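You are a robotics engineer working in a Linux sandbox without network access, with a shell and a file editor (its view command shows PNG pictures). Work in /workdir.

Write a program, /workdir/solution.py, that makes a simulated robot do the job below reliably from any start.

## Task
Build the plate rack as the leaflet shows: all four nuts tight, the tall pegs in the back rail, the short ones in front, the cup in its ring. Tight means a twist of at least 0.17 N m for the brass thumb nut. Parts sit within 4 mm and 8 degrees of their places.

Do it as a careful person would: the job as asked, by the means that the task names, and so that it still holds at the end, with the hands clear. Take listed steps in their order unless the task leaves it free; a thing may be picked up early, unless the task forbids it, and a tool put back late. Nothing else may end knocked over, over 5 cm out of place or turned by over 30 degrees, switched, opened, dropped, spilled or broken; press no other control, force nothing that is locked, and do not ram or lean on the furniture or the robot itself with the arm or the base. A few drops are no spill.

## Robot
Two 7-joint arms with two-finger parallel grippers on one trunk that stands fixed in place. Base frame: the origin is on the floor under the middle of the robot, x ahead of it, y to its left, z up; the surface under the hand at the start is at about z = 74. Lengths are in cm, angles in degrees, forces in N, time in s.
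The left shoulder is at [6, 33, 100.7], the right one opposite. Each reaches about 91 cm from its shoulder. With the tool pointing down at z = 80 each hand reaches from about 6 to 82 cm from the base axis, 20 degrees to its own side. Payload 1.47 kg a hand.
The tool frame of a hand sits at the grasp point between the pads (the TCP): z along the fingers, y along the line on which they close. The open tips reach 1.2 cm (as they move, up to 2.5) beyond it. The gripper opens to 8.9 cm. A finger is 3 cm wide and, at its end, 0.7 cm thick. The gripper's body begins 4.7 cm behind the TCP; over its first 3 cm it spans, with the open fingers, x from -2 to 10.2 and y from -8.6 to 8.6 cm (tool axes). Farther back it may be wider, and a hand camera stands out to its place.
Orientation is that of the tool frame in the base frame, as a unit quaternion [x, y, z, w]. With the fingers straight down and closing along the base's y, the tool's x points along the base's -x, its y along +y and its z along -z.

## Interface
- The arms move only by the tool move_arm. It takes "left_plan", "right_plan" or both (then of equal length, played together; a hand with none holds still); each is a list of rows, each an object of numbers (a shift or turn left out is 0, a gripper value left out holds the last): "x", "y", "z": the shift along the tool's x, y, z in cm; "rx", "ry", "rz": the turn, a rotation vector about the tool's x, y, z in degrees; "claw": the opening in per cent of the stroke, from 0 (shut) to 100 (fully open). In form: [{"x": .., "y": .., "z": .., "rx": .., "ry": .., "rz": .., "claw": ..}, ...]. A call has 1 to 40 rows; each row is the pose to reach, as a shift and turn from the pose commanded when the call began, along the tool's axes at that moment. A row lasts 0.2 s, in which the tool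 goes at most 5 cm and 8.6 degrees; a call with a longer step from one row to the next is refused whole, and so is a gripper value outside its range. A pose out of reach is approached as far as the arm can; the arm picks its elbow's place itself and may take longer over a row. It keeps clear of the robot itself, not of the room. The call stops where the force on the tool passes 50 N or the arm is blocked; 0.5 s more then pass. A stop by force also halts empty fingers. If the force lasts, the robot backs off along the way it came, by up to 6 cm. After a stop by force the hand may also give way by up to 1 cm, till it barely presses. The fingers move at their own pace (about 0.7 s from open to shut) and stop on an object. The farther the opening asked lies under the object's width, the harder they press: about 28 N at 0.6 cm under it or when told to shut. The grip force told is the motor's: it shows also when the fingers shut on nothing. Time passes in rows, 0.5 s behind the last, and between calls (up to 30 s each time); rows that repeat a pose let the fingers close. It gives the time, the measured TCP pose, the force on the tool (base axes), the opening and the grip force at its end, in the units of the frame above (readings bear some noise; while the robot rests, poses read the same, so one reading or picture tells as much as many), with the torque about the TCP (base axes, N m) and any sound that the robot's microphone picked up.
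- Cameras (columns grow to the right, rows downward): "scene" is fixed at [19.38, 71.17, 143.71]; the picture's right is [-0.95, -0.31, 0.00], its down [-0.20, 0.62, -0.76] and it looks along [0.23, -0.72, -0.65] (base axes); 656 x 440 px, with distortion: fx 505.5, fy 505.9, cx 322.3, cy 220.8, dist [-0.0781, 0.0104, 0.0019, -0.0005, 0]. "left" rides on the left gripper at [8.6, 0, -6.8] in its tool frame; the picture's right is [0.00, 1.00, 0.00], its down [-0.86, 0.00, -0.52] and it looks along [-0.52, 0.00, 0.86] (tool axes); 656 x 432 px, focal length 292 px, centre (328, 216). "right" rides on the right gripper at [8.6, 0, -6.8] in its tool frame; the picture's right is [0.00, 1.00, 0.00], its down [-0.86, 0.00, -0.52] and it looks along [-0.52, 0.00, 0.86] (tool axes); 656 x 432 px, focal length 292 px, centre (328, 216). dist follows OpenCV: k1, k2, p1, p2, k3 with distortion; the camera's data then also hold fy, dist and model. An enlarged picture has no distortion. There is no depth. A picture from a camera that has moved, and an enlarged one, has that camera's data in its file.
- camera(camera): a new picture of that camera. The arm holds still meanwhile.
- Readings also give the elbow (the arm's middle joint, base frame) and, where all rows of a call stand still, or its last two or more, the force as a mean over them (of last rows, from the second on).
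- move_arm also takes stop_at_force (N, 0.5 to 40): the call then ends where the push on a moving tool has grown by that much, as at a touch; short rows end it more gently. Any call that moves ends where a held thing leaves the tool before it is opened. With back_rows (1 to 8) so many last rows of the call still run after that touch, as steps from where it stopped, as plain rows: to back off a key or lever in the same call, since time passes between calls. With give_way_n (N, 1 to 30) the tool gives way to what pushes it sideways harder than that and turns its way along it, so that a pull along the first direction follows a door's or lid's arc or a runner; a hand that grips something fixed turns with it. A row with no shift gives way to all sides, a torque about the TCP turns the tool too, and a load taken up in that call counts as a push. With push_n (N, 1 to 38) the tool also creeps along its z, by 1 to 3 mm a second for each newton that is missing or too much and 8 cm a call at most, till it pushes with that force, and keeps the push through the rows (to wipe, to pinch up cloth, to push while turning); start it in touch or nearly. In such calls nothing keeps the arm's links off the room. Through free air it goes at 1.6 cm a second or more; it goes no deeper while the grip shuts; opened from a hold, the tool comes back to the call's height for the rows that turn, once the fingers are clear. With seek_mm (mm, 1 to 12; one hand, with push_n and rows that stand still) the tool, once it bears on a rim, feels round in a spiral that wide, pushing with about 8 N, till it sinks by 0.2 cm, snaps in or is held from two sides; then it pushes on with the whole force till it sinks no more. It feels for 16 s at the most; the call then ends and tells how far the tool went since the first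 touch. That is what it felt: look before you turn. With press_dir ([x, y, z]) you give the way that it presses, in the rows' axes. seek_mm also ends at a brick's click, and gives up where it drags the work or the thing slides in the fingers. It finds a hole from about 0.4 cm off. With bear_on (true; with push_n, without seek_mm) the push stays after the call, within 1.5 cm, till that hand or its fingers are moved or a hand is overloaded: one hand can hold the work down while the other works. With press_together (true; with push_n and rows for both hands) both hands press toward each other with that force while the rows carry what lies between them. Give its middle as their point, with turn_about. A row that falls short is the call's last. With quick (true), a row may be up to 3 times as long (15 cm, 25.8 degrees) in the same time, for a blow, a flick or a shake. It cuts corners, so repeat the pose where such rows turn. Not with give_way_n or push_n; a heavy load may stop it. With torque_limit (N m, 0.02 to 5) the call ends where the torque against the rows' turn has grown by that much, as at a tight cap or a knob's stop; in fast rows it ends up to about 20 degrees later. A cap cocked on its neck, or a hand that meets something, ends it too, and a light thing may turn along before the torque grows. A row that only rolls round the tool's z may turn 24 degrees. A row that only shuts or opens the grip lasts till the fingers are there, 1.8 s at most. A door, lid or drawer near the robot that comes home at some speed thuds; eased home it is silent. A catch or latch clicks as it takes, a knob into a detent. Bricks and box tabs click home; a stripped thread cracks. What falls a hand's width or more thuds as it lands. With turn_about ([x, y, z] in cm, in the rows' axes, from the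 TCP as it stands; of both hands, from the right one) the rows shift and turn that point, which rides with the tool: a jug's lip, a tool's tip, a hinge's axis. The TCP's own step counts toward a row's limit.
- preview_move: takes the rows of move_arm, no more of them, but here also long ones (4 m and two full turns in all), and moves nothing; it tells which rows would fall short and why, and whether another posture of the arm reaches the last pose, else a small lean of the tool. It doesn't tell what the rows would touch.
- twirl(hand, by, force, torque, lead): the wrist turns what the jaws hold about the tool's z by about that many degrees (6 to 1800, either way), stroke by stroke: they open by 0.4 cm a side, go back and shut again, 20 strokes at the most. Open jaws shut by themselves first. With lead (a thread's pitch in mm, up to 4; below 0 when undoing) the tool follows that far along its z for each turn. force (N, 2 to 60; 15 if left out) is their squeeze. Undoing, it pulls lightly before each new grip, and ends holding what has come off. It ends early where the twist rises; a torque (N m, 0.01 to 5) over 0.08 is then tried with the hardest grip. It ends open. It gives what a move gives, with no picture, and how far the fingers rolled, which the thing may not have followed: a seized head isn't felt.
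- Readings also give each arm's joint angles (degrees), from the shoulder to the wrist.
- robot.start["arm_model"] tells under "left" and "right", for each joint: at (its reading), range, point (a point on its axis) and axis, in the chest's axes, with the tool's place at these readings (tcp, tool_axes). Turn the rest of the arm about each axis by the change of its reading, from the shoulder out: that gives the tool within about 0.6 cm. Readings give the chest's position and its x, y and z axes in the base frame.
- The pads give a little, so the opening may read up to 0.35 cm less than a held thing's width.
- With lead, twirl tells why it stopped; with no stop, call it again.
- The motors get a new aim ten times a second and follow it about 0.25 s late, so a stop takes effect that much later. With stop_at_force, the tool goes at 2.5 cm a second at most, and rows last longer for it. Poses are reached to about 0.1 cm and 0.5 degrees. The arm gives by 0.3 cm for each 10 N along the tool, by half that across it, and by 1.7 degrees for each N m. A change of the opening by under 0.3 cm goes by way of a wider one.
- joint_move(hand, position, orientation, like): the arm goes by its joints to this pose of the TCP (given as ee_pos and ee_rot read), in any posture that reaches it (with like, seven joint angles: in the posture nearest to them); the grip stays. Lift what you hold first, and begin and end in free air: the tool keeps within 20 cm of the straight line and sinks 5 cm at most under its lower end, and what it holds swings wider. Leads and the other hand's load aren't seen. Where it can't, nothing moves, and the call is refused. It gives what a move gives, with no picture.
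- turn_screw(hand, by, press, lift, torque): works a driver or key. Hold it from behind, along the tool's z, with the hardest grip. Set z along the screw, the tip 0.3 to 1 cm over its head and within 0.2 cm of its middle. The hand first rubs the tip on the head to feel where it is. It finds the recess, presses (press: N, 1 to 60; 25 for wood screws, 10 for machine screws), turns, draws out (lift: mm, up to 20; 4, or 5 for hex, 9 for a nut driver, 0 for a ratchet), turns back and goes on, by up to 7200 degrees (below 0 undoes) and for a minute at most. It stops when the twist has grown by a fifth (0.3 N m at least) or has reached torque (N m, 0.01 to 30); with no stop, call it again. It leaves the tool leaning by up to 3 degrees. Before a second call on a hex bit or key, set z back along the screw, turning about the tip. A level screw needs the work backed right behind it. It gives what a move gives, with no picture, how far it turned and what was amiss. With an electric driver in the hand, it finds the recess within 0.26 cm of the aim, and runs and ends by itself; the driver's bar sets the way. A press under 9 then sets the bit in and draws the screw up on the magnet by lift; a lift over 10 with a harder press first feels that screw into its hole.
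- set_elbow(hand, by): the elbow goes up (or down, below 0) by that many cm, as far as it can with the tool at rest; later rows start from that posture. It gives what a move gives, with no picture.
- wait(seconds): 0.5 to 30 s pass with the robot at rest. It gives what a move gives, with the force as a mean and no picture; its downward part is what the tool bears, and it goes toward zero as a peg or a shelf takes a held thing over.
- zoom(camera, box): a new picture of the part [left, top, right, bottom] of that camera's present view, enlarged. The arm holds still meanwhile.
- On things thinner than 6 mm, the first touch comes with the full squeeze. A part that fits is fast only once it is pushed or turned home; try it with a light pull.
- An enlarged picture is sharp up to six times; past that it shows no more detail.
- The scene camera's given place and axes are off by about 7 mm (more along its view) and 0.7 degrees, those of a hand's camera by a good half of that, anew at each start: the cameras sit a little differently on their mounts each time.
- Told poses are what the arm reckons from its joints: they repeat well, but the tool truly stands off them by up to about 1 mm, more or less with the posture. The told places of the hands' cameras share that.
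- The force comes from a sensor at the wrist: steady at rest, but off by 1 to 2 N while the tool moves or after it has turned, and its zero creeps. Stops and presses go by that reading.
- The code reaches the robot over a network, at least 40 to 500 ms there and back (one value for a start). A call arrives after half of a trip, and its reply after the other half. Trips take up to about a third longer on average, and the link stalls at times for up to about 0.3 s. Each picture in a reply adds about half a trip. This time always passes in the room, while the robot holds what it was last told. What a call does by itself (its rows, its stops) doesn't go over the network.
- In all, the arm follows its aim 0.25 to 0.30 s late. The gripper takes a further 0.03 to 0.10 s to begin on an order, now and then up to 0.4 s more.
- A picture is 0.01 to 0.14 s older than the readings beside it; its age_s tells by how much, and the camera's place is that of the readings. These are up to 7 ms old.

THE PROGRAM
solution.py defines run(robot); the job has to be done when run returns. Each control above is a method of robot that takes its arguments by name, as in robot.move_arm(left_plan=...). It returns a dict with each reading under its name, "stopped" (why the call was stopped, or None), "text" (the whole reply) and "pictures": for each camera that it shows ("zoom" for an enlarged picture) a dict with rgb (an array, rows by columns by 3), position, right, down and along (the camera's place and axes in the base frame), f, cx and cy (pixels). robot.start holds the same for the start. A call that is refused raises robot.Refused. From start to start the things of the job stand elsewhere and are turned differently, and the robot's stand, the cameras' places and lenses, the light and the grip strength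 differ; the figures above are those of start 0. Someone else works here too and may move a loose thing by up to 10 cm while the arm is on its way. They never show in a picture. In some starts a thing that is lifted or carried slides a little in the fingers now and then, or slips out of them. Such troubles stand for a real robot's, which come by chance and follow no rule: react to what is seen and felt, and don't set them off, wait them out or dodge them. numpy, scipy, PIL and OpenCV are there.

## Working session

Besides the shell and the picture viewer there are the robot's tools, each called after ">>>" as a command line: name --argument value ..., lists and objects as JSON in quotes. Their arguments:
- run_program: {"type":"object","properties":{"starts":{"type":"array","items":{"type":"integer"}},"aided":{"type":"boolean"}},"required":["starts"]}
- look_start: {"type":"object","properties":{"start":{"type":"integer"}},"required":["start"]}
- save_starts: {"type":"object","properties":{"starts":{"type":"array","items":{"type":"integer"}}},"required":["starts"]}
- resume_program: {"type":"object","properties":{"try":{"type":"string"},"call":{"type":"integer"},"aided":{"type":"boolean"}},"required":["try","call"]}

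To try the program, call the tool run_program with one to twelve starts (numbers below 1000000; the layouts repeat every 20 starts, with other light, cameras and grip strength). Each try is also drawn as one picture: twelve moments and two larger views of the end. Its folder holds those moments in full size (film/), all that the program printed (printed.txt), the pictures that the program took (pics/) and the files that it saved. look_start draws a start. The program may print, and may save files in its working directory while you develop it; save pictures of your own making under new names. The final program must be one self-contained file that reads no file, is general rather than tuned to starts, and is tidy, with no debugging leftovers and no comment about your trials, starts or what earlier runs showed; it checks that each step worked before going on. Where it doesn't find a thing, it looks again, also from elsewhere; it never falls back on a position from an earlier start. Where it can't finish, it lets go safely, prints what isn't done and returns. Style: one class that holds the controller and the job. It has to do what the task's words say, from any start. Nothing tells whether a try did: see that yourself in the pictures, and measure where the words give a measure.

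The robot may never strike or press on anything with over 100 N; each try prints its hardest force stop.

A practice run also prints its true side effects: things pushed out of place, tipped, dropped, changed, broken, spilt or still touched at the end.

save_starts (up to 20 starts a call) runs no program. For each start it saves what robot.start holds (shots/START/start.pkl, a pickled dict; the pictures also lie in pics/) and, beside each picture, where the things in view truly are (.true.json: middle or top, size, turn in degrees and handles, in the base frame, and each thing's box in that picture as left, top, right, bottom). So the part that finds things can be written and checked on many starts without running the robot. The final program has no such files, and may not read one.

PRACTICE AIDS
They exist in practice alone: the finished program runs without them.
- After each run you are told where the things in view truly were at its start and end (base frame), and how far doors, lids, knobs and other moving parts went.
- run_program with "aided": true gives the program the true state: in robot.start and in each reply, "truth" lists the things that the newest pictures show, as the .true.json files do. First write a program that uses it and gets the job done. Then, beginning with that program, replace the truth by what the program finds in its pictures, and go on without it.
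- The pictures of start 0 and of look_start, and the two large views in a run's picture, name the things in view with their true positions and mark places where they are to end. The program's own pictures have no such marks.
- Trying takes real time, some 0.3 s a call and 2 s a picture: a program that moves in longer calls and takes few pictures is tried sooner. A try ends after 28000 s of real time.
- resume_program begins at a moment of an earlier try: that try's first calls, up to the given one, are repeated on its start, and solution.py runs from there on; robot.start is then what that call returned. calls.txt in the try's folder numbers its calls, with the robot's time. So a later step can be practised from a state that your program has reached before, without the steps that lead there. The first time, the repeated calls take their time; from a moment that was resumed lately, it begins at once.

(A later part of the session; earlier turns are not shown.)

View /workdir/pics/ends.png

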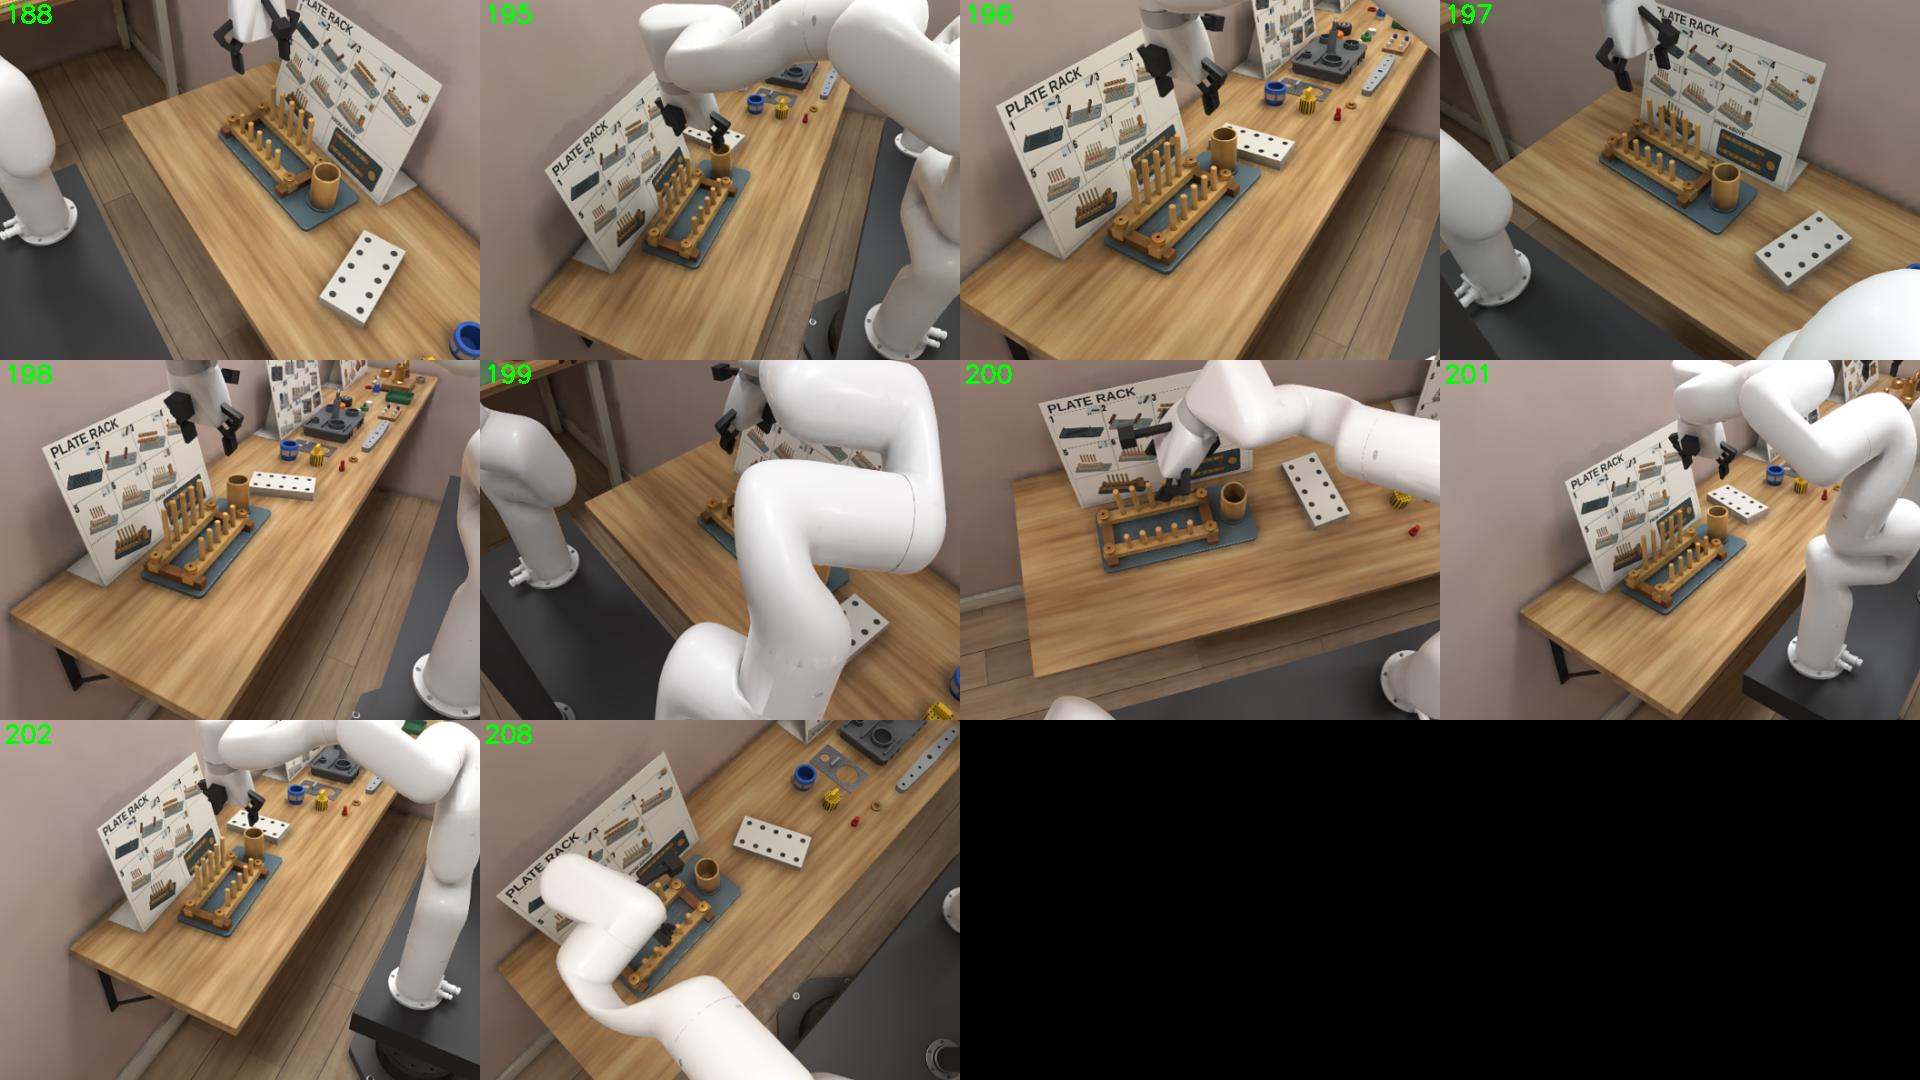

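```bash
cd /workdir && sed -n 1,45p solution.py && sed -n 654,1000p solution.py
```

```text
"""Builds the plate rack: bearers, rails, nuts, tall pegs, short pegs, cup.

Lengths are in cm, angles in degrees.  A pose is a 4 x 4 matrix; a part's own frame has its origin
under the part's middle and x along its length.  A stance is (x, y, z, yaw, tilt) of a hand: yaw is
the heading of its camera side, and tilt leans the fingers toward that side.
"""
from contextlib import suppress
from functools import cache
from itertools import combinations, pairwise, product
from types import SimpleNamespace as Record

import cv2
import numpy as np
from numpy.linalg import inv, norm
from scipy.ndimage import gaussian_filter1d
from scipy.optimize import least_squares
from scipy.spatial import cKDTree
from scipy.spatial.transform import Rotation

# The kit.  The board's origin lies amid its four studs, with x toward the ring.
TABLE = 74.0
BOARD_TOP, NOTCH_FLOOR, STUD_TOP = 1.2, 1.2, 5.5
STUD_X, STUD_Y, BOARD_MIDDLE = 11.2, 4.2, 4.0
RING_X, RING_TOP, RING_RADIUS = 17.6, 1.8, 3.27
PEG_HOLES, PEG_HOLE_DEPTH = (-6.8, -3.4, 0.0, 3.4, 6.8), 1.65
STAND_SLOTS, STAND_ROWS, STAND_FLOOR = (-7.2, -3.6, 0.0, 3.6, 7.2), {'tall peg': -2.8, 'short peg': 2.8}, 0.4
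SIZE = {'board': (35.4, 15.4, 1.2), 'stand': (18.0, 9.0, 2.6), 'bearer': (14.0, 2.4, 2.0),
        'rail': (25.6, 2.4, 2.0), 'nut': (2.4, 2.4, 1.47), 'cup': (5.6, 5.6, 9.0),
        'tall peg': (1.2, 1.2, 11.5), 'short peg': (1.2, 1.2, 7.0), 'stud': (0.6, 0.6, STUD_TOP),
        'leaflet': (42.2, 11.0, 29.5), 'peg top': (1.2, 1.2, 0),
        'frame': (25.6, 10.8, 4.4), 'rack': (25.6, 10.8, 5.87)}  # the board with its rails on; with its nuts too
RAIL_SEATS = [(0, y, BOARD_TOP + NOTCH_FLOOR) for y in (STUD_Y, -STUD_Y)]
NUT_SEATS = [(x, y, SIZE['frame'][2]) for y in (-STUD_Y, STUD_Y) for x in (-STUD_X, STUD_X)]
LEAFLET_LEAN = 0.268
NOTCH_SIDES, KNURL_RADIUS, COLLAR_RADIUS, COLLAR_HEIGHT = (2.96, 5.44), 1.28, .8, .5
BARS, PEGS = ('bearer', 'rail'), ('tall peg', 'short peg')

# How the colour inside an edge differs from that outside.
DARK, BLUE, WARM, PALE, ANY = (-.7, -.6, -.3), (-1, 0, 1), (1, 0, -1), (0, .3, .9), (0, 0, 0)
BOARD_COLOUR = (1, 1.13, 1.15)
# The share of a thing's edges that a picture has to bear out.
CONVINCING_SHARE = {'board': .62, 'stand': .55, 'leaflet': .86, 'bearer': .76, 'rail': .76, 'nut': .78, 'cup': .76,
                    'frame': .7, 'rack': .7, 'peg top': .62, 'tall peg': .8, 'short peg': .8, 'stray': .76}


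def rack_plan():
    """The parts in the leaflet's order, each with its seat in the board's frame."""
    peg_floor = SIZE['frame'][2] - PEG_HOLE_DEPTH
    plan = [('bearer', pose((x, 0, BOARD_TOP), (0, 0, 90))) for x in (STUD_X, -STUD_X)]
    plan += [('rail', pose(seat)) for seat in RAIL_SEATS]
    plan += [('nut', pose(seat)) for seat in NUT_SEATS]
    plan += [(kind, pose((x, y, peg_floor))) for kind, y in zip(PEGS, (STUD_Y, -STUD_Y)) for x in PEG_HOLES]
    plan += [('cup', pose((RING_X, 0, BOARD_TOP)))]
    return [Record(kind=kind, local=local, done=False) for kind, local in plan]


class RackBuilder:
    """Finds the kit's parts with the hand cameras and fits them one by one.

    A step that goes wrong raises LookupError and is tried anew; RuntimeError ends the job.
    """

    def __init__(self, robot):
        self.robot = robot
        self.reading = dict(robot.start)
        self.shoulders = {hand: np.add(robot.start['chest position'], model['point'][0])
                          for hand, model in robot.start['arm_model'].items() if hand in ('left', 'right')}
        self.mounts, self.gains = {}, {}
        self.hand = 'right'
        self.aim = self.stance = None
        self.take_bearings()
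        self.board = self.workplace = self.extent = self.leaflet = self.stand = None
        self.loose = {kind: [] for kind in ENTRY}
        self.filled_slots = {kind: list(STAND_SLOTS) for kind in PEGS}
        self.seats = rack_plan()
        self.held = self.mislaid = None
        self.misses = 0
        self.failed_stances = {hand: [] for hand in self.shoulders}

    # Readings and moves

    def call(self, control, **arguments):
        reply = getattr(self.robot, control)(**arguments)
        self.reading.update(reply)
        return reply

    def read(self, name):
        return self.reading[f'{self.hand}_{name}']

    def tool(self):
        return pose(self.read('ee_pos'), Rotation.from_quat(self.read('ee_rot')).as_rotvec(degrees=True))

    def bearing(self, place, hand=None):
        return heading(place[:3] - self.shoulders[hand or self.hand])

    def wrist_roll(self):
        """The last joint's angle, counted the same way round as the yaw."""
        return self.read('joint angles')[6] * (1 if self.hand == 'left' else -1)

    def take_bearings(self):
        """Takes the measured pose as the commanded one."""
        self.aim = tool = self.tool()
        rough_yaw = self.bearing(tool[:, 3]) + self.wrist_roll()
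        yaw = rough_yaw + wrap(heading((-tool[1, 1], tool[0, 1])) - rough_yaw)
        self.stance = np.r_[tool[:3, 3], yaw, heading((-tool[2, 2], tool[2, 0]))]

    def play(self, stances, opening=None, **options):
        """Moves through stances, one a row, and keeps track of the commanded pose; tells why it stopped."""
        while stances:
            count = 1
            while count < min(40, len(stances)) and abs(stances[count][3] - self.stance[3]) < 172:
                count += 1
            rows = []
            for stance in stances[:count]:
                aim = self.aim.copy() if np.allclose(stance[3:], self.stance[3:]) else tool_pose(stance)
                aim[:3, 3] = stance[:3]
                rows.append(dict(zip(('x', 'y', 'z', 'rx', 'ry', 'rz'), place_and_turn(inv(self.aim) @ aim).tolist())))
            if opening is not None:
                rows[0]['claw'] = min(100., 100 * float(opening) / STROKE)
            stopped = self.call('move_arm', **{f'{self.hand}_plan': rows}, **options)['stopped']
            if stopped and "row's line" in stopped and np.allclose(stances[count - 1][3:], self.stance[3:]):
                way = stances[count - 1][:3] - self.stance[:3]
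                self.stance[:3] += way * (way @ (self.tool()[:3, 3] - self.stance[:3])) / (way @ way + 1e-9)
                self.aim[:3, 3] = self.stance[:3]
            elif stopped:
                self.take_bearings()
            if stopped:
                return stopped
            self.aim, self.stance, stances = aim, stances[count - 1].copy(), stances[count:]
        return None

    def glide(self, stances):
        """Moves through free air and makes sure that the hand got there with what it holds."""
        stopped = self.play(stances + stances[-1:] * 2)
        self.check_hold()
        if stopped:
            raise LookupError(f'the arm was held up on its way ({stopped})')
        return self.settle()

    def settle(self):
        """With the hand free, draws the reckoned command toward the measured pose; tells whether they were near."""
        error = place_and_turn(inv(self.aim) @ self.tool())
        if norm(error[:3]) > .25 or norm(error[3:]) > .9:
            self.take_bearings()
        else:
            self.aim = self.aim @ pose(.4 * error[:3], .2 * error[3:])
            self.stance[:3] = self.aim[:3, 3]
        return norm(error[:3]) < 1 and norm(error[3:]) < 3

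    def lower(self, by, force=6, stride=.25, gentle=0.):
        """Goes straight down, the first stretch of it gently, until something pushes back."""
        middle, end = raised(self.stance, -gentle), raised(self.stance, -by)
        return self.play(steps(self.stance, middle, .08) + steps(middle, end, stride) + [end], stop_at_force=force)

    def set_opening(self, opening):
        self.play([self.stance] * 2, opening)

    def check_hold(self):
        if self.held and self.read('opening') < SIZE[self.held.kind][1] - .55:
            kind, self.held, self.mislaid = self.held.kind, None, self.stance[:2].copy()
            raise LookupError(f'the {kind} slipped out of the fingers')

    def part_pose(self):
        return self.tool() @ self.held.grip

    # What stands where, and how to get round it

    def things(self):
        """(kind, pose) of all that is known to stand on the table, the board aside."""
        found = [(kind, frame) for kind, frames in self.loose.items() for frame in frames]
        if self.board is not None:
            found += [(seat.kind, self.board @ seat.local) for seat in self.seats if seat.done]
            found += [('stud', self.board @ pose((x, y, 0))) for x in (-STUD_X, STUD_X) for y in (-STUD_Y, STUD_Y)]
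        if self.stand is not None:
            found += [('stand', self.stand)]
            found += [(kind, self.slot_pose(kind, slot)) for kind in PEGS for slot in self.filled_slots[kind]]
        return found

    def slot_pose(self, kind, slot):
        return self.stand @ pose((slot, STAND_ROWS[kind], STAND_FLOOR))

    def others(self, kind=None, frame=None):
        return [(other, at) for other, at in self.things() if other != kind or norm(at[:2, 3] - frame[:2, 3]) > 1]

    def obstacles(self, kind=None, frame=None):
        """Points on all known things but the given one."""
        things = self.others(kind, frame) + [('board', self.board)] * (self.board is not None)
        return np.vstack([apply(at, hull(other)) for other, at in things] or [np.zeros((1, 3))])

    def room_behind(self, stance, opening, passing=False):
        """How far the hand stays off the leaflet and the wall, which is no nearer than the leaflet's stand is deep.

        For a hand that is passing by, the room beside and over the leaflet does not count.
        """
        points = apply(tool_pose(stance), hand_corners(opening))
        if self.held:
            points = np.vstack([points, apply(tool_pose(stance) @ self.held.grip, hull(self.held.kind))])
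        if self.leaflet is None:
            return (self.board[0, 3] + 14 if self.board is not None else 55) - points[:, 0].max()
        width, depth, height = SIZE['leaflet']
        x, y, z = apply(inv(self.leaflet), points).T
        room = LEAFLET_LEAN * z - y
        if not passing:
            beside = np.minimum(abs(x) - width / 2 - .5, KIT_HALF_WIDTH - abs(x))
            room += 2 * (np.maximum(beside, 0) + np.maximum(z - height - .5, 0))
        return min(room.min(), self.leaflet[0, 3] + depth - points[:, 0].max())

    def drawn_back(self, stance, opening, passing=False):
        """The stance, shifted toward the robot as far as the leaflet and the wall demand."""
        return stance - (max(0, (2.5 if passing else 1) - self.room_behind(stance, opening, passing)), 0, 0, 0, 0)

    def stretch(self, stance, hand=None):
        """The distance from the shoulder to the wrist."""
        tool = tool_pose(stance)
        way = apply(tool, WRIST) - self.shoulders[hand or self.hand]
        along = way @ tool[:3, 2]
        return np.hypot(along, norm(way - along * tool[:3, 2]) - 7.6)

    def failures(self, stance, hand=None):
        """How often the hand has failed to get to about this stance."""
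        return sum(norm((stance - other) / (6, 6, 12, 25, 12)) < 1 for other in self.failed_stances[hand or self.hand])

    def strain(self, stance, opening, obstacles, hand=None):
        """What speaks against a stance: reach, wrist roll and nearness to other things."""
        stretch, roll = self.stretch(stance, hand), abs(stance[3] - self.bearing(stance, hand))
        tool, gap = tool_pose(stance), clearance(stance, opening, obstacles)
        behind, under = self.room_behind(stance, opening), apply(tool, hand_corners(opening)[:32])[:, 2].min() - TABLE
        trunk = min(stance[0], apply(tool, WRIST)[0]) - TRUNK_FRONT
        excess = np.maximum([stretch - 53, stretch - 61.5, 24 - stretch, 17 - stretch, roll - 90, roll - 135,
                             1.5 - gap, .3 - gap, 2.5 - behind, .8 - behind, 2.2 - under, -trunk], 0)
        bearable = (6, .2, 5, .5, 25, 3, .8, .08, 1.2, .08, .25, .7)
        return np.sum((excess / bearable) ** 2) + 15 * self.failures(stance, hand)

    def unwound(self, stance, hand=None):
        """The same stance, with the yaw that the wrist can roll to."""
        bearing = self.bearing(stance, hand)
        return np.r_[stance[:3], bearing + wrap(stance[3] - bearing), stance[4]]

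    def within_reach(self, stance):
        """The stance, shifted on its level as far as the arm's length demands."""
        stance = stance.copy()
        outward = stance[:2] - self.shoulders[self.hand][:2]
        for _ in range(3):
            stretch = self.stretch(stance)
            stance[:2] += outward / norm(outward) * (np.clip(stretch, NEAREST_WRIST, FARTHEST_WRIST) - stretch)
        return stance

    def clear_heights(self, stances, opening):
        """For each stance, the TCP's height at which the hand and its load pass over everything near."""
        obstacles, heights = self.obstacles(), []
        load = hand_corners(opening)
        if self.held:
            load = np.vstack([load, apply(self.held.grip, hull(self.held.kind))[::5]])
        tree = cKDTree(obstacles[:, :2])
        for stance in stances:
            points = apply(tool_pose(stance), load)
            tops = [obstacles[near, 2].max(initial=TABLE + (BOARD_TOP if self.held else 6))
                    for near in tree.query_ball_point(points[:, :2], 3.7)]
            heights.append((tops - points[:, 2]).max() + 1.8 + stance[2])
        return np.array(heights)

    def route(self, goal, opening):
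        """A way up, back from the leaflet, across and down.

        A load is carried low: it climbs late, and may go round in front of the board.
        """
        start = self.stance.copy()
        if norm((goal - start)[[0, 1, 3, 4]]) < 1.5:
            return [start, goal]
        first, last = (self.drawn_back(end, opening, True) for end in (start, goal))
        ways, choices = [[first, last]], []
        if self.held:
            backward = np.r_[self.board[:3, 1], 0, 0]
            lane = [end + backward * min(0, FRONT_LANE - apply(inv(self.board), end[:3])[1]) for end in (first, last)]
            ways.append([first, *lane, last])
        for way in ways:
            across = [self.drawn_back(stance, opening, True) for stance in path(way)]
            stances = np.array([start, *path([start, first]), *across, *path([last, goal])])
            heights = self.clear_heights(stances, opening)
            choices.append((heights.max() + 1.5 * len(way), stances, heights))
        _, stances, heights = min(choices, key=lambda choice: choice[0])
        if self.held:
            heights[[0, -1]] = np.maximum(heights[[0, -1]], (start[2], goal[2]))
            rows = np.arange(len(heights))
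            stances[:, 2] = (heights - 1.5 * np.maximum(rows - rows[:, None] - 1, 0)).max(axis=1)
        else:
            stances[:, 2] = np.maximum(stances[:, 2], heights.max())
        return [start, *stances, goal]

    def travel(self, goal, opening=None, roughly=False):
        """Goes to a stance, clear of all that is known.  The fingers narrow before it and widen after it."""
        width = round(self.read('opening'), 1)
        opening = width if opening is None else opening
        if self.room_behind(goal, opening) < min(.2, self.room_behind(self.stance, width) - .1):
            raise LookupError('there is no room for the hand before the leaflet')
        if opening < width - .3:
            self.set_opening(opening)
        for _ in range(2):
            stances = [self.stance]
            for a, b in pairwise(self.route(goal, min(opening, width))):
                for stance in steps(a, b, 3.5 if norm((b - a)[:2]) > 1 else 2.5):
                    stances += steps(stances[-1], self.within_reach(stance), 4.6, 8.)
            arrived = self.glide(stances[1:])
            if not arrived or abs(self.wrist_roll() - self.stance[3] + self.bearing(self.stance)) > 25:
                if self.stretch(self.stance) > 30:
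                    self.call('set_elbow', hand=self.hand, by=25)
                    self.check_hold()
            if arrived:
                break
            self.take_bearings()
        else:
            self.failed_stances[self.hand].append(goal)
            if not roughly:
                raise LookupError('the arm did not get to where it was sent')
        if opening > width + .3:
            self.set_opening(opening)

    def rise(self):
        self.travel(self.within_reach(raised(self.stance, max(0, 102 - self.stance[2]))), roughly=True)

    def park(self):
        side = np.sign(self.shoulders[self.hand][1])
        self.rise()
        self.travel(np.array([32, 60 * side, 106, 46 * side, 0]))

    def untwist(self):
        """Brings an arm that has wound itself up back to its plain posture."""
        _, _, upper_arm, _, forearm, _, _ = self.read('joint angles')
        if abs(upper_arm) > 60 or abs(forearm) > 110:
            self.rise()
            self.travel(np.r_[self.shoulders[self.hand][:2] + (34, 0), 106, 0, 0], roughly=True)
            with suppress(self.robot.Refused):
                self.call('joint_move', hand=self.hand, position=self.read('ee_pos'), orientation=self.read('ee_rot'),
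                          like=[0, -25, 0, 125, 0, 80, 0])
            self.take_bearings()

    def use(self, hand):
        """Makes this the working hand; the other one goes out of its way."""
        if hand != self.hand:
            self.park()
            self.hand = hand
            self.take_bearings()

    # Looking

    def look(self, points=None):
        """A view from the working hand, enlarged round the given points."""
        mount = self.mounts.get(self.hand, NOMINAL_MOUNT)
        whole = self.robot.start['pictures'][self.hand]
        size = np.array(whole['rgb'].shape[1::-1])
        half = size / 2
        if points is not None:
            pixels = np.clip(project(make_view(whole, self.tool(), mount, 0), points), 0, size)
            half = size / 2 * np.clip(((np.ptp(pixels, axis=0) + 24) / size).max(), 1 / 6, 1)
            middle = np.clip((pixels.min(axis=0) + pixels.max(axis=0)) / 2, half, size - half)
        if half[0] > .45 * size[0]:
            picture = self.robot.camera(camera=self.hand)['pictures'][self.hand]
        else:
            box = np.r_[middle - half, middle + half].round().astype(int).tolist()
            picture = self.robot.zoom(camera=self.hand, box=box)['pictures']['zoom']
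        rgb = np.minimum(picture['rgb'] * self.gains.get(self.hand, 1), 255)
        return make_view({**picture, 'rgb': rgb}, self.tool(), mount, self.read('opening'))

    def balance_colours(self):
        """Takes the working camera's colour cast from the bare board, which has to be in view."""
        self.gains[self.hand] = 1
        view = self.look()
        pixels = project(view, apply(self.board, hull('board')))
        gain = BOARD_COLOUR / np.median(colours(view.rgb, pixels[None])[0, shown(view, pixels)], axis=0)
        self.gains[self.hand] = gain / gain.min()

    def unhidden(self, view, kind, frame, top=None):
        """The view without what the held part and higher things hide of this part."""
        view = Record(**{**vars(view), 'clear': view.clear.copy()})
        things = self.others(kind, frame)
        if self.held and self.held.kind != kind:
            things.append((self.held.kind, view.tool @ self.held.grip))
        for other, at in things:
            if top_of(other, at) > (top or top_of(kind, frame)) + .3 and (kind, other) != ('board', 'stud'):
                cover(view, apply(at, hull(other) * (1 + .4 / np.array(SIZE[other])) - (0, 0, .2)))
        return view

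    def view_from_above(self, place, distance, yaw=None, points=None):
        """Takes the camera to where it looks down on a place, with the given yaw if that comes easily."""
        obstacles, choices = self.obstacles(), []
        for roll, tilt in product(range(-120, 121, 20), (0, 15, 30, 45)):
            stance = np.r_[0, 0, 0, self.bearing(place) + roll, tilt]
            stance[:3] = place[:3] - apply(tool_pose(stance) @ NOMINAL_MOUNT, (0, -.2 * distance, distance))
            wish = abs(stance[3] - self.stance[3]) / 150 if yaw is None else abs(wrap(stance[3] - yaw)) / 25
            choices.append((self.strain(stance, STROKE, obstacles) + wish + ((tilt - 20) / 30) ** 2, stance))
        stance = self.within_reach(self.drawn_back(min(choices, key=lambda choice: choice[0])[1], STROKE))
        stance[2] = max(stance[2], *self.clear_heights([stance], STROKE))
```

```bash
cd /workdir && sed -n 1000,1340p solution.py
```

```text
        stance[2] = max(stance[2], *self.clear_heights([stance], STROKE))
        self.travel(stance, None if self.held else STROKE, roughly=True)
        view = self.look(points)
        if self.leaflet is not None:
            width, _, height = SIZE['leaflet']
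            sheet = [(x * width, LEAFLET_LEAN * z, z) for x in (-.5, .5) for z in (1.5, height)]
            cover(view, apply(self.leaflet, sheet))
        return view

    def is_new(self, kind, frame):
        """Whether a part lies within this kit's share of the table, and not where something is known to be."""
        middle = middle_of(kind, frame)
        ahead, aside, _ = middle - self.workplace
        for other, at in self.things():
            alike = other == kind or {other, kind} == set(PEGS)
            outside = (abs((middle - middle_of(other, at)) @ at[:3, :3]) - np.divide(SIZE[other], 2)).max()
            if alike and norm((middle - middle_of(other, at))[:2]) < 1.1 or other != 'stud' and outside < .45:
                return False
        return abs(ahead) < 26 and abs(aside) < KIT_HALF_WIDTH + 8

    def take_stock(self, view, kinds):
        """Notes the parts that a view shows standing on the table; gives the new ones."""
        found = []
        for kind in kinds:
            new = [frame for frame in detect(view, kind) if self.is_new(kind, frame)]
            self.loose[kind] += new
            found += new
        return found

    def strays_in(self, kind, views, levels, count, hints=()):
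        """Fits of unknown parts that lie any way up on or near the given levels, the best first."""
        @cache
        def views_down_to(height):
            return [self.unhidden(view, kind, pose(), height) for view in clearer]

        def refined(guess):
            first, *more = views_down_to(round(middle_of(kind, guess)[2] + .2))
            reaches = (1.5, 1.5, 1) * (kind == 'cup') + (.7, .35, .15)
            return fit(first, kind, guess, stray_freedom(kind), reaches, outline, more)

        def merit(result):
            return result.share * (1 + result.met / 600) + .15 * result.seen

        clearer = views if kind == 'rail' else [vivid(view) for view in views]
        rough = [guess for z in np.add(levels, TABLE)
                 for guess in stray_guesses(views_down_to(z + 1)[0], kind, z, count)]
        results = sorted(map(refined, [*rough, *hints]), key=merit, reverse=True)
        results += [refined(other) for result in results[:3] for other in look_alikes(kind, result.pose)]
        found, bare = [], views_down_to(TABLE)[0]
        for result in results:  # before known things more is asked, as their own edges may mislead
            pixels = project(bare, apply(result.pose, hull(kind)))
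            result.share -= .12 * np.mean(shown(views[0], pixels) > shown(bare, pixels))
        for result in sorted(results, key=merit, reverse=True):
            apart = all(norm(middle_of(kind, result.pose - other.pose)[:2]) > 2.5 for other in found)
            if (apart and convincing('stray', result, .45, True) and self.is_new(kind, result.pose)
                    and warm_coloured(views[0], kind, result.pose)):
                found.append(result)
        return found

    def take_strays(self, view, kind, checked):
        """Checks from two sides whatever in a view may be a stray part, and notes the first one that is."""
        for rough in self.strays_in(kind, [view], (0, 1.2, 2.8, 4.4), 8)[:3]:
            middle, distance = middle_of(kind, rough.pose), 19 + max(SIZE[kind]) / 3
            if sum(norm((middle - other)[:2]) < 2 for other in checked) > 1:
                continue
            checked.append(middle)
            points = np.vstack([apply(rough.pose, hull(kind)) + shift for shift in product((-2.5, 2.5), repeat=3)])
            along, across = pose(turn=(0, 0, long_heading(kind, rough.pose)))[:3, :2].T * distance
            aside, yaw = .3 * across, None
            if kind == 'cup':  # it has to show which end is open
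                aside, yaw = .5 * along, wrap(heading(across), 180)
            views = [self.view_from_above(place, distance, yaw, points) for place in (middle - aside, middle + aside)]
            for result in self.strays_in(kind, views, np.arange(0, 5.1, .625), 3, [rough.pose])[:1]:
                if convincing('stray', result, .45):
                    flat = kind == 'nut' and upright(result.pose) and result.pose[2, 3] < TABLE + .5
                    self.loose[kind].append(pose((*middle_of(kind, result.pose)[:2], TABLE)) if flat else result.pose)
                    return self.loose[kind]
        return []

    def search(self, name, finds, first=()):
        """Looks at the given places, then all over the table, until finds(view) gives something."""
        origin = np.array([48, 12, TABLE]) if self.workplace is None else self.workplace
        around = [origin + (x, y, 0) for x, y in SEARCH_PATTERN]
        around.sort(key=lambda place: norm(place - (first[0] if len(first) else origin)))
        for distance, turn in ((30 if self.mounts else 38, None), (25 if self.mounts else 38, -70)):
            for place in list(first) + around:
                found = finds(self.view_from_above(place, distance, turn and self.bearing(place) + turn))
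                if len(found):
                    return found
        raise RuntimeError(f'no {name} is to be seen')

    def find_board(self):
        known = [] if self.board is None else [apply(self.board, (BOARD_MIDDLE, 0, 0))]
        self.board = self.search('board', self.boards_in, known)[0]

    def stage(self):
        """What the board looks like by now."""
        missing = {seat.kind for seat in self.seats if not seat.done}
        return 'board' if 'rail' in missing else 'frame' if 'nut' in missing else 'rack'

    def boards_in(self, view):
        """Poses of the board in a view, the best first.  Fitted parts hide its ends, so it is then slid lengthwise."""
        before, stage, results = self.board, self.stage(), []
        freedom = upright_freedom('board', 0 if self.hand in self.mounts else 1)
        slides = np.linspace(-9, 9, 25) if any(seat.done for seat in self.seats) else [0]
        for guess, slide in product(guesses(view, 'board', TABLE), slides):
            self.board = guess @ pose((slide, 0, 0))
            if before is None or (guess[:, 0] @ before[:, 0] > .5 and norm(self.board[:, 3] - before[:, 3]) < 14):
                results.append(fit(self.unhidden(view, stage, self.board), stage, self.board, freedom))
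        self.board = before
        results.sort(key=lambda result: -result.share)
        return [on_table(result.pose) for result in results if convincing(stage, result, .25)]

    def find_leaflet(self):
        """Finds the leaflet by its foot, which runs close behind the board, and by both its sides."""
        def behind_board(frame):
            x, y, _ = apply(inv(frame), self.workplace)
            return abs(x) < 18 and -20 < y < -SIZE['board'][1] / 2

        self.leaflet = None
        for aside, distance in ((2, 36), (2, 42), (12, 39), (-8, 39)):
            view = self.view_from_above(self.workplace + (7, aside, 3), distance, 0)
            found = detect(view, 'leaflet', 1, behind_board)
            if found:
                self.leaflet = found[0]
                return
        raise LookupError('the leaflet was not to be seen')

    def find_stand(self):
        """Finds the pegs' stand, and which of its rows holds the tall ones."""
        def stands_in(view):
            found = []
            for guess in guesses(view, 'stand', TABLE):
                stand = fit(view, 'stand', guess, upright_freedom('stand'))
                tops = [pose((slot, STAND_ROWS[kind], STAND_FLOOR + SIZE[kind][2]))
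                        for kind in PEGS for slot in self.filled_slots[kind]]
                if convincing('stand', stand, .4, True):
                    pegs = [fit(view, 'peg top', stand.pose @ top, (.3, .3, 0, 0, 0, 0), (.4, .15)) for top in tops]
                    found.append((np.mean([peg.share for peg in pegs]), stand.pose))
            return [frame for share, frame in sorted(found, key=lambda one: -one[0]) if share > .55]

        likely = apply(self.board, (BOARD_MIDDLE + 28, 0, 0)) if self.stand is None else self.stand[:3, 3]
        self.stand = self.search('peg stand', stands_in, [likely])[0]

    def calibrate(self, kind, frames):
        """Finds how the working hand's camera truly sits, from the things at these poses seen from several sides."""
        middle = np.mean([frame[:3, 3] for frame in frames], axis=0) + (0, 0, SIZE[kind][2])
        views, way = [], -1 if self.wrist_roll() > 0 else 1
        for roll, distance, aside in ((-90, 21, 0), (0, 30, 11), (0, 30, -11), (90, 21, 0)):
            yaw = self.bearing(middle) + way * roll
            views.append(self.view_from_above(apply(pose(middle, (0, 0, yaw)), (0, aside, 0)), distance, yaw))
        mount = NOMINAL_MOUNT
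        for freedom in ((1, 1, 1, 0, 1, 3), (1, 1, 1, 0, 1, 3), (1, 1, 0, 0, 0, 3)):
            sightings = []
            for view, (number, frame) in product(views, enumerate(frames)):
                view.camera = view.tool @ mount
                free = self.unhidden(view, kind, frame)
                result = max((fit(free, kind, frame @ pose((0, y, 0)), freedom, (1, .6, .3, .15, .1))
                              for y in (0, -1, 1)), key=lambda result: result.share)
                if convincing(kind, result, .25):
                    sightings.append((number, result.match))
            if sightings:
                mount, frames, scatter = refine_mount(mount, sightings, frames)
        if len({id(match.view) for _, match in sightings}) < len(views) or scatter > .08:
            raise LookupError(f'the {kind} was not seen well enough to check the camera by')
        self.mounts[self.hand] = mount

    def survey(self):
        """Finds the board, the leaflet and the loose parts, and checks the left camera."""
        self.use('left')
        self.untwist()
        self.board = (self.boards_in(self.look()) or [None])[0]
        self.find_board()
        self.balance_colours()
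        for calibrated in (False, True):
            middle = self.workplace = apply(self.board, (BOARD_MIDDLE, 0, 0))
            self.find_leaflet()
            view = self.view_from_above(middle + (-4, 4, 0), 39, 0)
            self.board = (self.boards_in(view) or [self.board])[0]
            if not calibrated:
                self.loose['cup'] = detect(view, 'cup', 1)
                rails = detect(view, 'rail', 1) or self.search('rail', lambda view: detect(view, 'rail', 1))
                self.calibrate('rail', rails)
        kinds = ('bearer', 'rail', 'nut', 'cup')
        self.loose = {kind: [] for kind in ENTRY}
        self.take_stock(view, kinds)
        self.find_stand()
        self.take_stock(self.view_from_above(middle + (-12, -27, 0), 33), kinds)
        self.take_stock(self.view_from_above(middle + (-6, 26, 0), 33, 75), kinds)
        if not self.loose['cup']:
            self.search('cup', lambda view: self.take_stock(view, ['cup']), [middle + (-16, 26, 0)])
        self.extent = np.percentile(self.obstacles()[:, :2], (0, 100), axis=0)
        self.extent[1, 0] = self.leaflet[0, 3]

    def track_board(self, view):
        """Brings the board's pose up to date; gives it as measured, or None if the view does not show it there."""
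        stage = self.stage()
        board = fit(self.unhidden(view, stage, self.board), stage, self.board, upright_freedom(stage, .05))
        if not convincing(stage, board, .1):
            return None
        self.board = on_table(board.pose)
        return board.pose

    def seat_in(self, view, seat):
        """The pose of a seat as measured in a view, or None."""
        board = self.track_board(view)
        if board is None or seat.kind not in PEGS:
            return None if board is None else board @ seat.local
        local = pose(RAIL_SEATS[PEGS.index(seat.kind)])
        view = self.unhidden(view, 'rail', self.board @ local)
        rail = fit(view, 'rail', board @ local, (.1, .1, 0, 0, 0, .3), (.15, .1))
        return rail.pose @ inv(local) @ seat.local

    def sight(self, kind, frame, freedom):
        """Where a close look shows a part that should be at this pose, or None; a standing peg is known by its top."""
        mark, offset = ('peg top', pose((0, 0, SIZE[kind][2]))) if kind in PEGS and upright(frame) else (kind, pose())
        points = apply(frame @ offset, hull(mark))
        view = self.look(np.vstack([points + (x, y, 0) for x, y in product((-1.6, 1.6), repeat=2)]))
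        view = self.unhidden(view if upright(frame) or kind == 'rail' else vivid(view), kind, frame)
        result = max((fit(view, mark, frame @ offset, freedom, reaches, edges if upright(frame) else outline)
                      for reaches in ((.4, .2, .1), (.12, .1, .1))), key=lambda result: result.share)
        return result.pose @ inv(offset) if convincing(mark if upright(frame) else 'stray', result, .2, True) else None

    def sits(self, seat):
        return self.sight(seat.kind, self.board @ seat.local, (.3, .3, .1, 0, 0, seat.kind in BARS)) is not None

    def review(self, seats):
        """Looks at fitted parts, from several sides if need be, and reopens the seats of those that are not there."""
        for shift in ((-4, -4, 5), (-2, 7, 5), (-2, -13, 5)):
            if self.track_board(self.view_from_above(self.board[:3, 3] + shift, 30)) is None:
                self.find_board()
            seats = [seat for seat in seats if not self.sits(seat)]
            if not seats:
                return
        for seat in seats:
            seat.done, self.mislaid = False, (self.board @ seat.local)[:2, 3]
        raise LookupError(f'a {seats[0].kind} is not in its place')

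    def measure_grip(self):
        """Finds how the held part sits between the fingers; tells whether it was seen well."""
        kind, grip = self.held.kind, self.held.grip
        leeway = np.vstack([apply(grip, hull(kind)) + shift for shift in ((1, 0, 1), (-.5, 0, -.3))] + [(-1, 0, -1)])
        view = self.look(apply(self.tool(), leeway))
        freedom = np.array([.3, .15, .1, .6 if kind in PEGS else 0, 1, .6 if kind in BARS else 0])
        best = fit(view, kind, view.tool @ grip, freedom, (.4, .2, .1, .06))
        if best.share < (.93 if kind in BARS else .85):
            slides = product((0, -.7, .7), (0, .7, 1.4), (0, -5, 5, -11, 11, -18, 18))
            starts = [pose((x, 0, z), (0, pitch, 0)) @ grip for x, z, pitch in slides]
            if kind in BARS:
                starts += [grip @ pose((x, 0, 0)) for x in np.linspace(-.45, .45, 30) * SIZE[kind][0]]
            for start in starts:
                trial = fit(view, kind, view.tool @ start, freedom * (3, 1, 8, 1, 5, 1), (.6, .4, .2, .1, .06))
                if trial.share > best.share + .05 and trial.met > best.met and trial.seen > .2:
                    best = trial
        if convincing(kind, best, .2, True):
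            self.held.grip = inv(view.tool) @ best.pose
        return convincing(kind, best, .2, True)

    # Picking

    def hands_for(self, kind, target):
        """The hands that may take a part to target; to turn a nut there, the fingers have to point straight down."""
        over = raised(np.r_[target[:3, 3], 0, 0], NUT_GRIP_HEIGHT)
        hands = ['left'] if kind in BARS else self.shoulders
        return [hand for hand in hands if kind != 'nut' or self.stretch(over, hand) < FARTHEST_WRIST]

    def choose_grip(self, kind, frame, target):
        """The hand and the stances with which a part is best taken from frame to target."""
        opening, lying = SIZE[kind][1] + PLAY[kind], kind not in BARS and not upright(frame)
        obstacles, choices = self.obstacles(kind, frame), []
        place_turns = (0, 180) if kind in BARS else range(0, 360, 15) if upright(target) else (90, 270)
        pick_turns = range(0, 360, 15) if kind not in BARS and abs(frame[2, 2]) > .97 else (0, 180)
        for hand, (at, tilt, shift) in product(self.hands_for(kind, target), grips(kind, frame)):
            picks = [self.unwound(grip_stance(kind, at, long_heading(kind, at) + turn, tilt, shift), hand)
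                     for turn in pick_turns]
            strains = [self.strain(pick, opening, obstacles, hand) for pick in picks]
            for number in np.argsort(strains)[:1 + lying]:
                pick, grip = picks[number], grip_on(kind, at, picks[number])
                for turn in place_turns:
                    place = self.unwound(placing_stance(kind, grip, target, heading(target[:, 0]) + turn), hand)
                    lean = abs(placing_tilt(grip, target) - place[4])
                    if lean > (1 if upright(target) else 20):
                        break
                    if (tool_pose(place) @ grip)[:, 2] @ target[:, 2] < 0:
                        continue
                    cost = strains[number] + 1.5 * self.strain(place, opening, obstacles, hand)
                    cost += (tilt ** 2 + place[4] ** 2) / 650 + abs(shift) * (3 if kind == 'nut' else .5)
                    cost += abs(place[3] - pick[3]) / 200 + abs(wrap(turn, 180)) / 60
                    cost += (hand != self.hand) + (hand not in self.mounts)
                    choices.append(Record(cost=cost, hand=hand, frame=at, pick=pick, place=place, shift=shift))
        return min(choices, key=lambda choice: choice.cost, default=Record(cost=np.inf))

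    def at_hand(self, kind):
        return self.loose[kind] + [self.slot_pose(kind, slot) for slot in self.filled_slots.get(kind, ())]

    def strike_off(self, kind, frame):
        """Forgets a loose part; unless it turns up in the fingers, it will be sought from here."""
        self.loose[kind] = [other for other in self.loose[kind] if norm(middle_of(kind, other - frame)) > 1]
        if kind in PEGS:
            self.filled_slots[kind] = [slot for slot in self.filled_slots[kind]
                                       if norm(middle_of(kind, self.slot_pose(kind, slot) - frame)) > 1]
        self.mislaid = middle_of(kind, frame)[:2]

    def next_part(self, kind):
        """The pose of the part to take next: first any that lies on the board, last any that fell over."""
        def finds(view):
            self.track_board(view)
            plain = self.mislaid is None and kind not in PEGS and self.take_stock(view, [kind])
            return plain or self.take_strays(view, kind, checked)

        def rank(frame):
            x, y, _ = apply(inv(self.board), middle_of(kind, frame))
            return (abs(x - BOARD_MIDDLE) > 18 or abs(y) > 8, not upright(frame),
                    norm(frame[:2, 3] - self.shoulders['left'][:2]))

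        wanted = 1 if self.mislaid is None else sum(seat.kind == kind and not seat.done for seat in self.seats)
        if len(self.at_hand(kind)) < wanted:
            checked = []
            if kind not in BARS:
                self.find_board()  # on a board that has shifted, the fitted parts would pass for loose ones
            with suppress(RuntimeError):
                self.search(kind, finds, [] if self.mislaid is None else [np.r_[self.mislaid, TABLE]])
        self.mislaid = None
        if not self.at_hand(kind):
            raise RuntimeError(f'no {kind} is to be seen')
        return min(self.at_hand(kind), key=rank)

    def look_closely(self, kind, frame):
        """The pose of a part that is about to be picked, seen from right above it."""
        in_stand = any(np.allclose(frame, self.slot_pose(kind, slot)) for slot in self.filled_slots.get(kind, ()))
        if in_stand:
            view = self.look(apply(self.stand, hull('stand') * 1.1))
            stand = fit(self.unhidden(view, 'stand', self.stand), 'stand', self.stand, upright_freedom('stand'))
            if not convincing('stand', stand, .08):
                self.find_stand()
                raise LookupError('the peg stand was not where it had been seen')
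            frame, self.stand = stand.pose @ inv(self.stand) @ frame, stand.pose
        seen = self.sight(kind, frame, upright_freedom(kind) if upright(frame) else stray_freedom(kind, .25))
        self.strike_off(kind, frame)
        if seen is None:
            raise LookupError(f'the {kind} was not where it had been seen')
```

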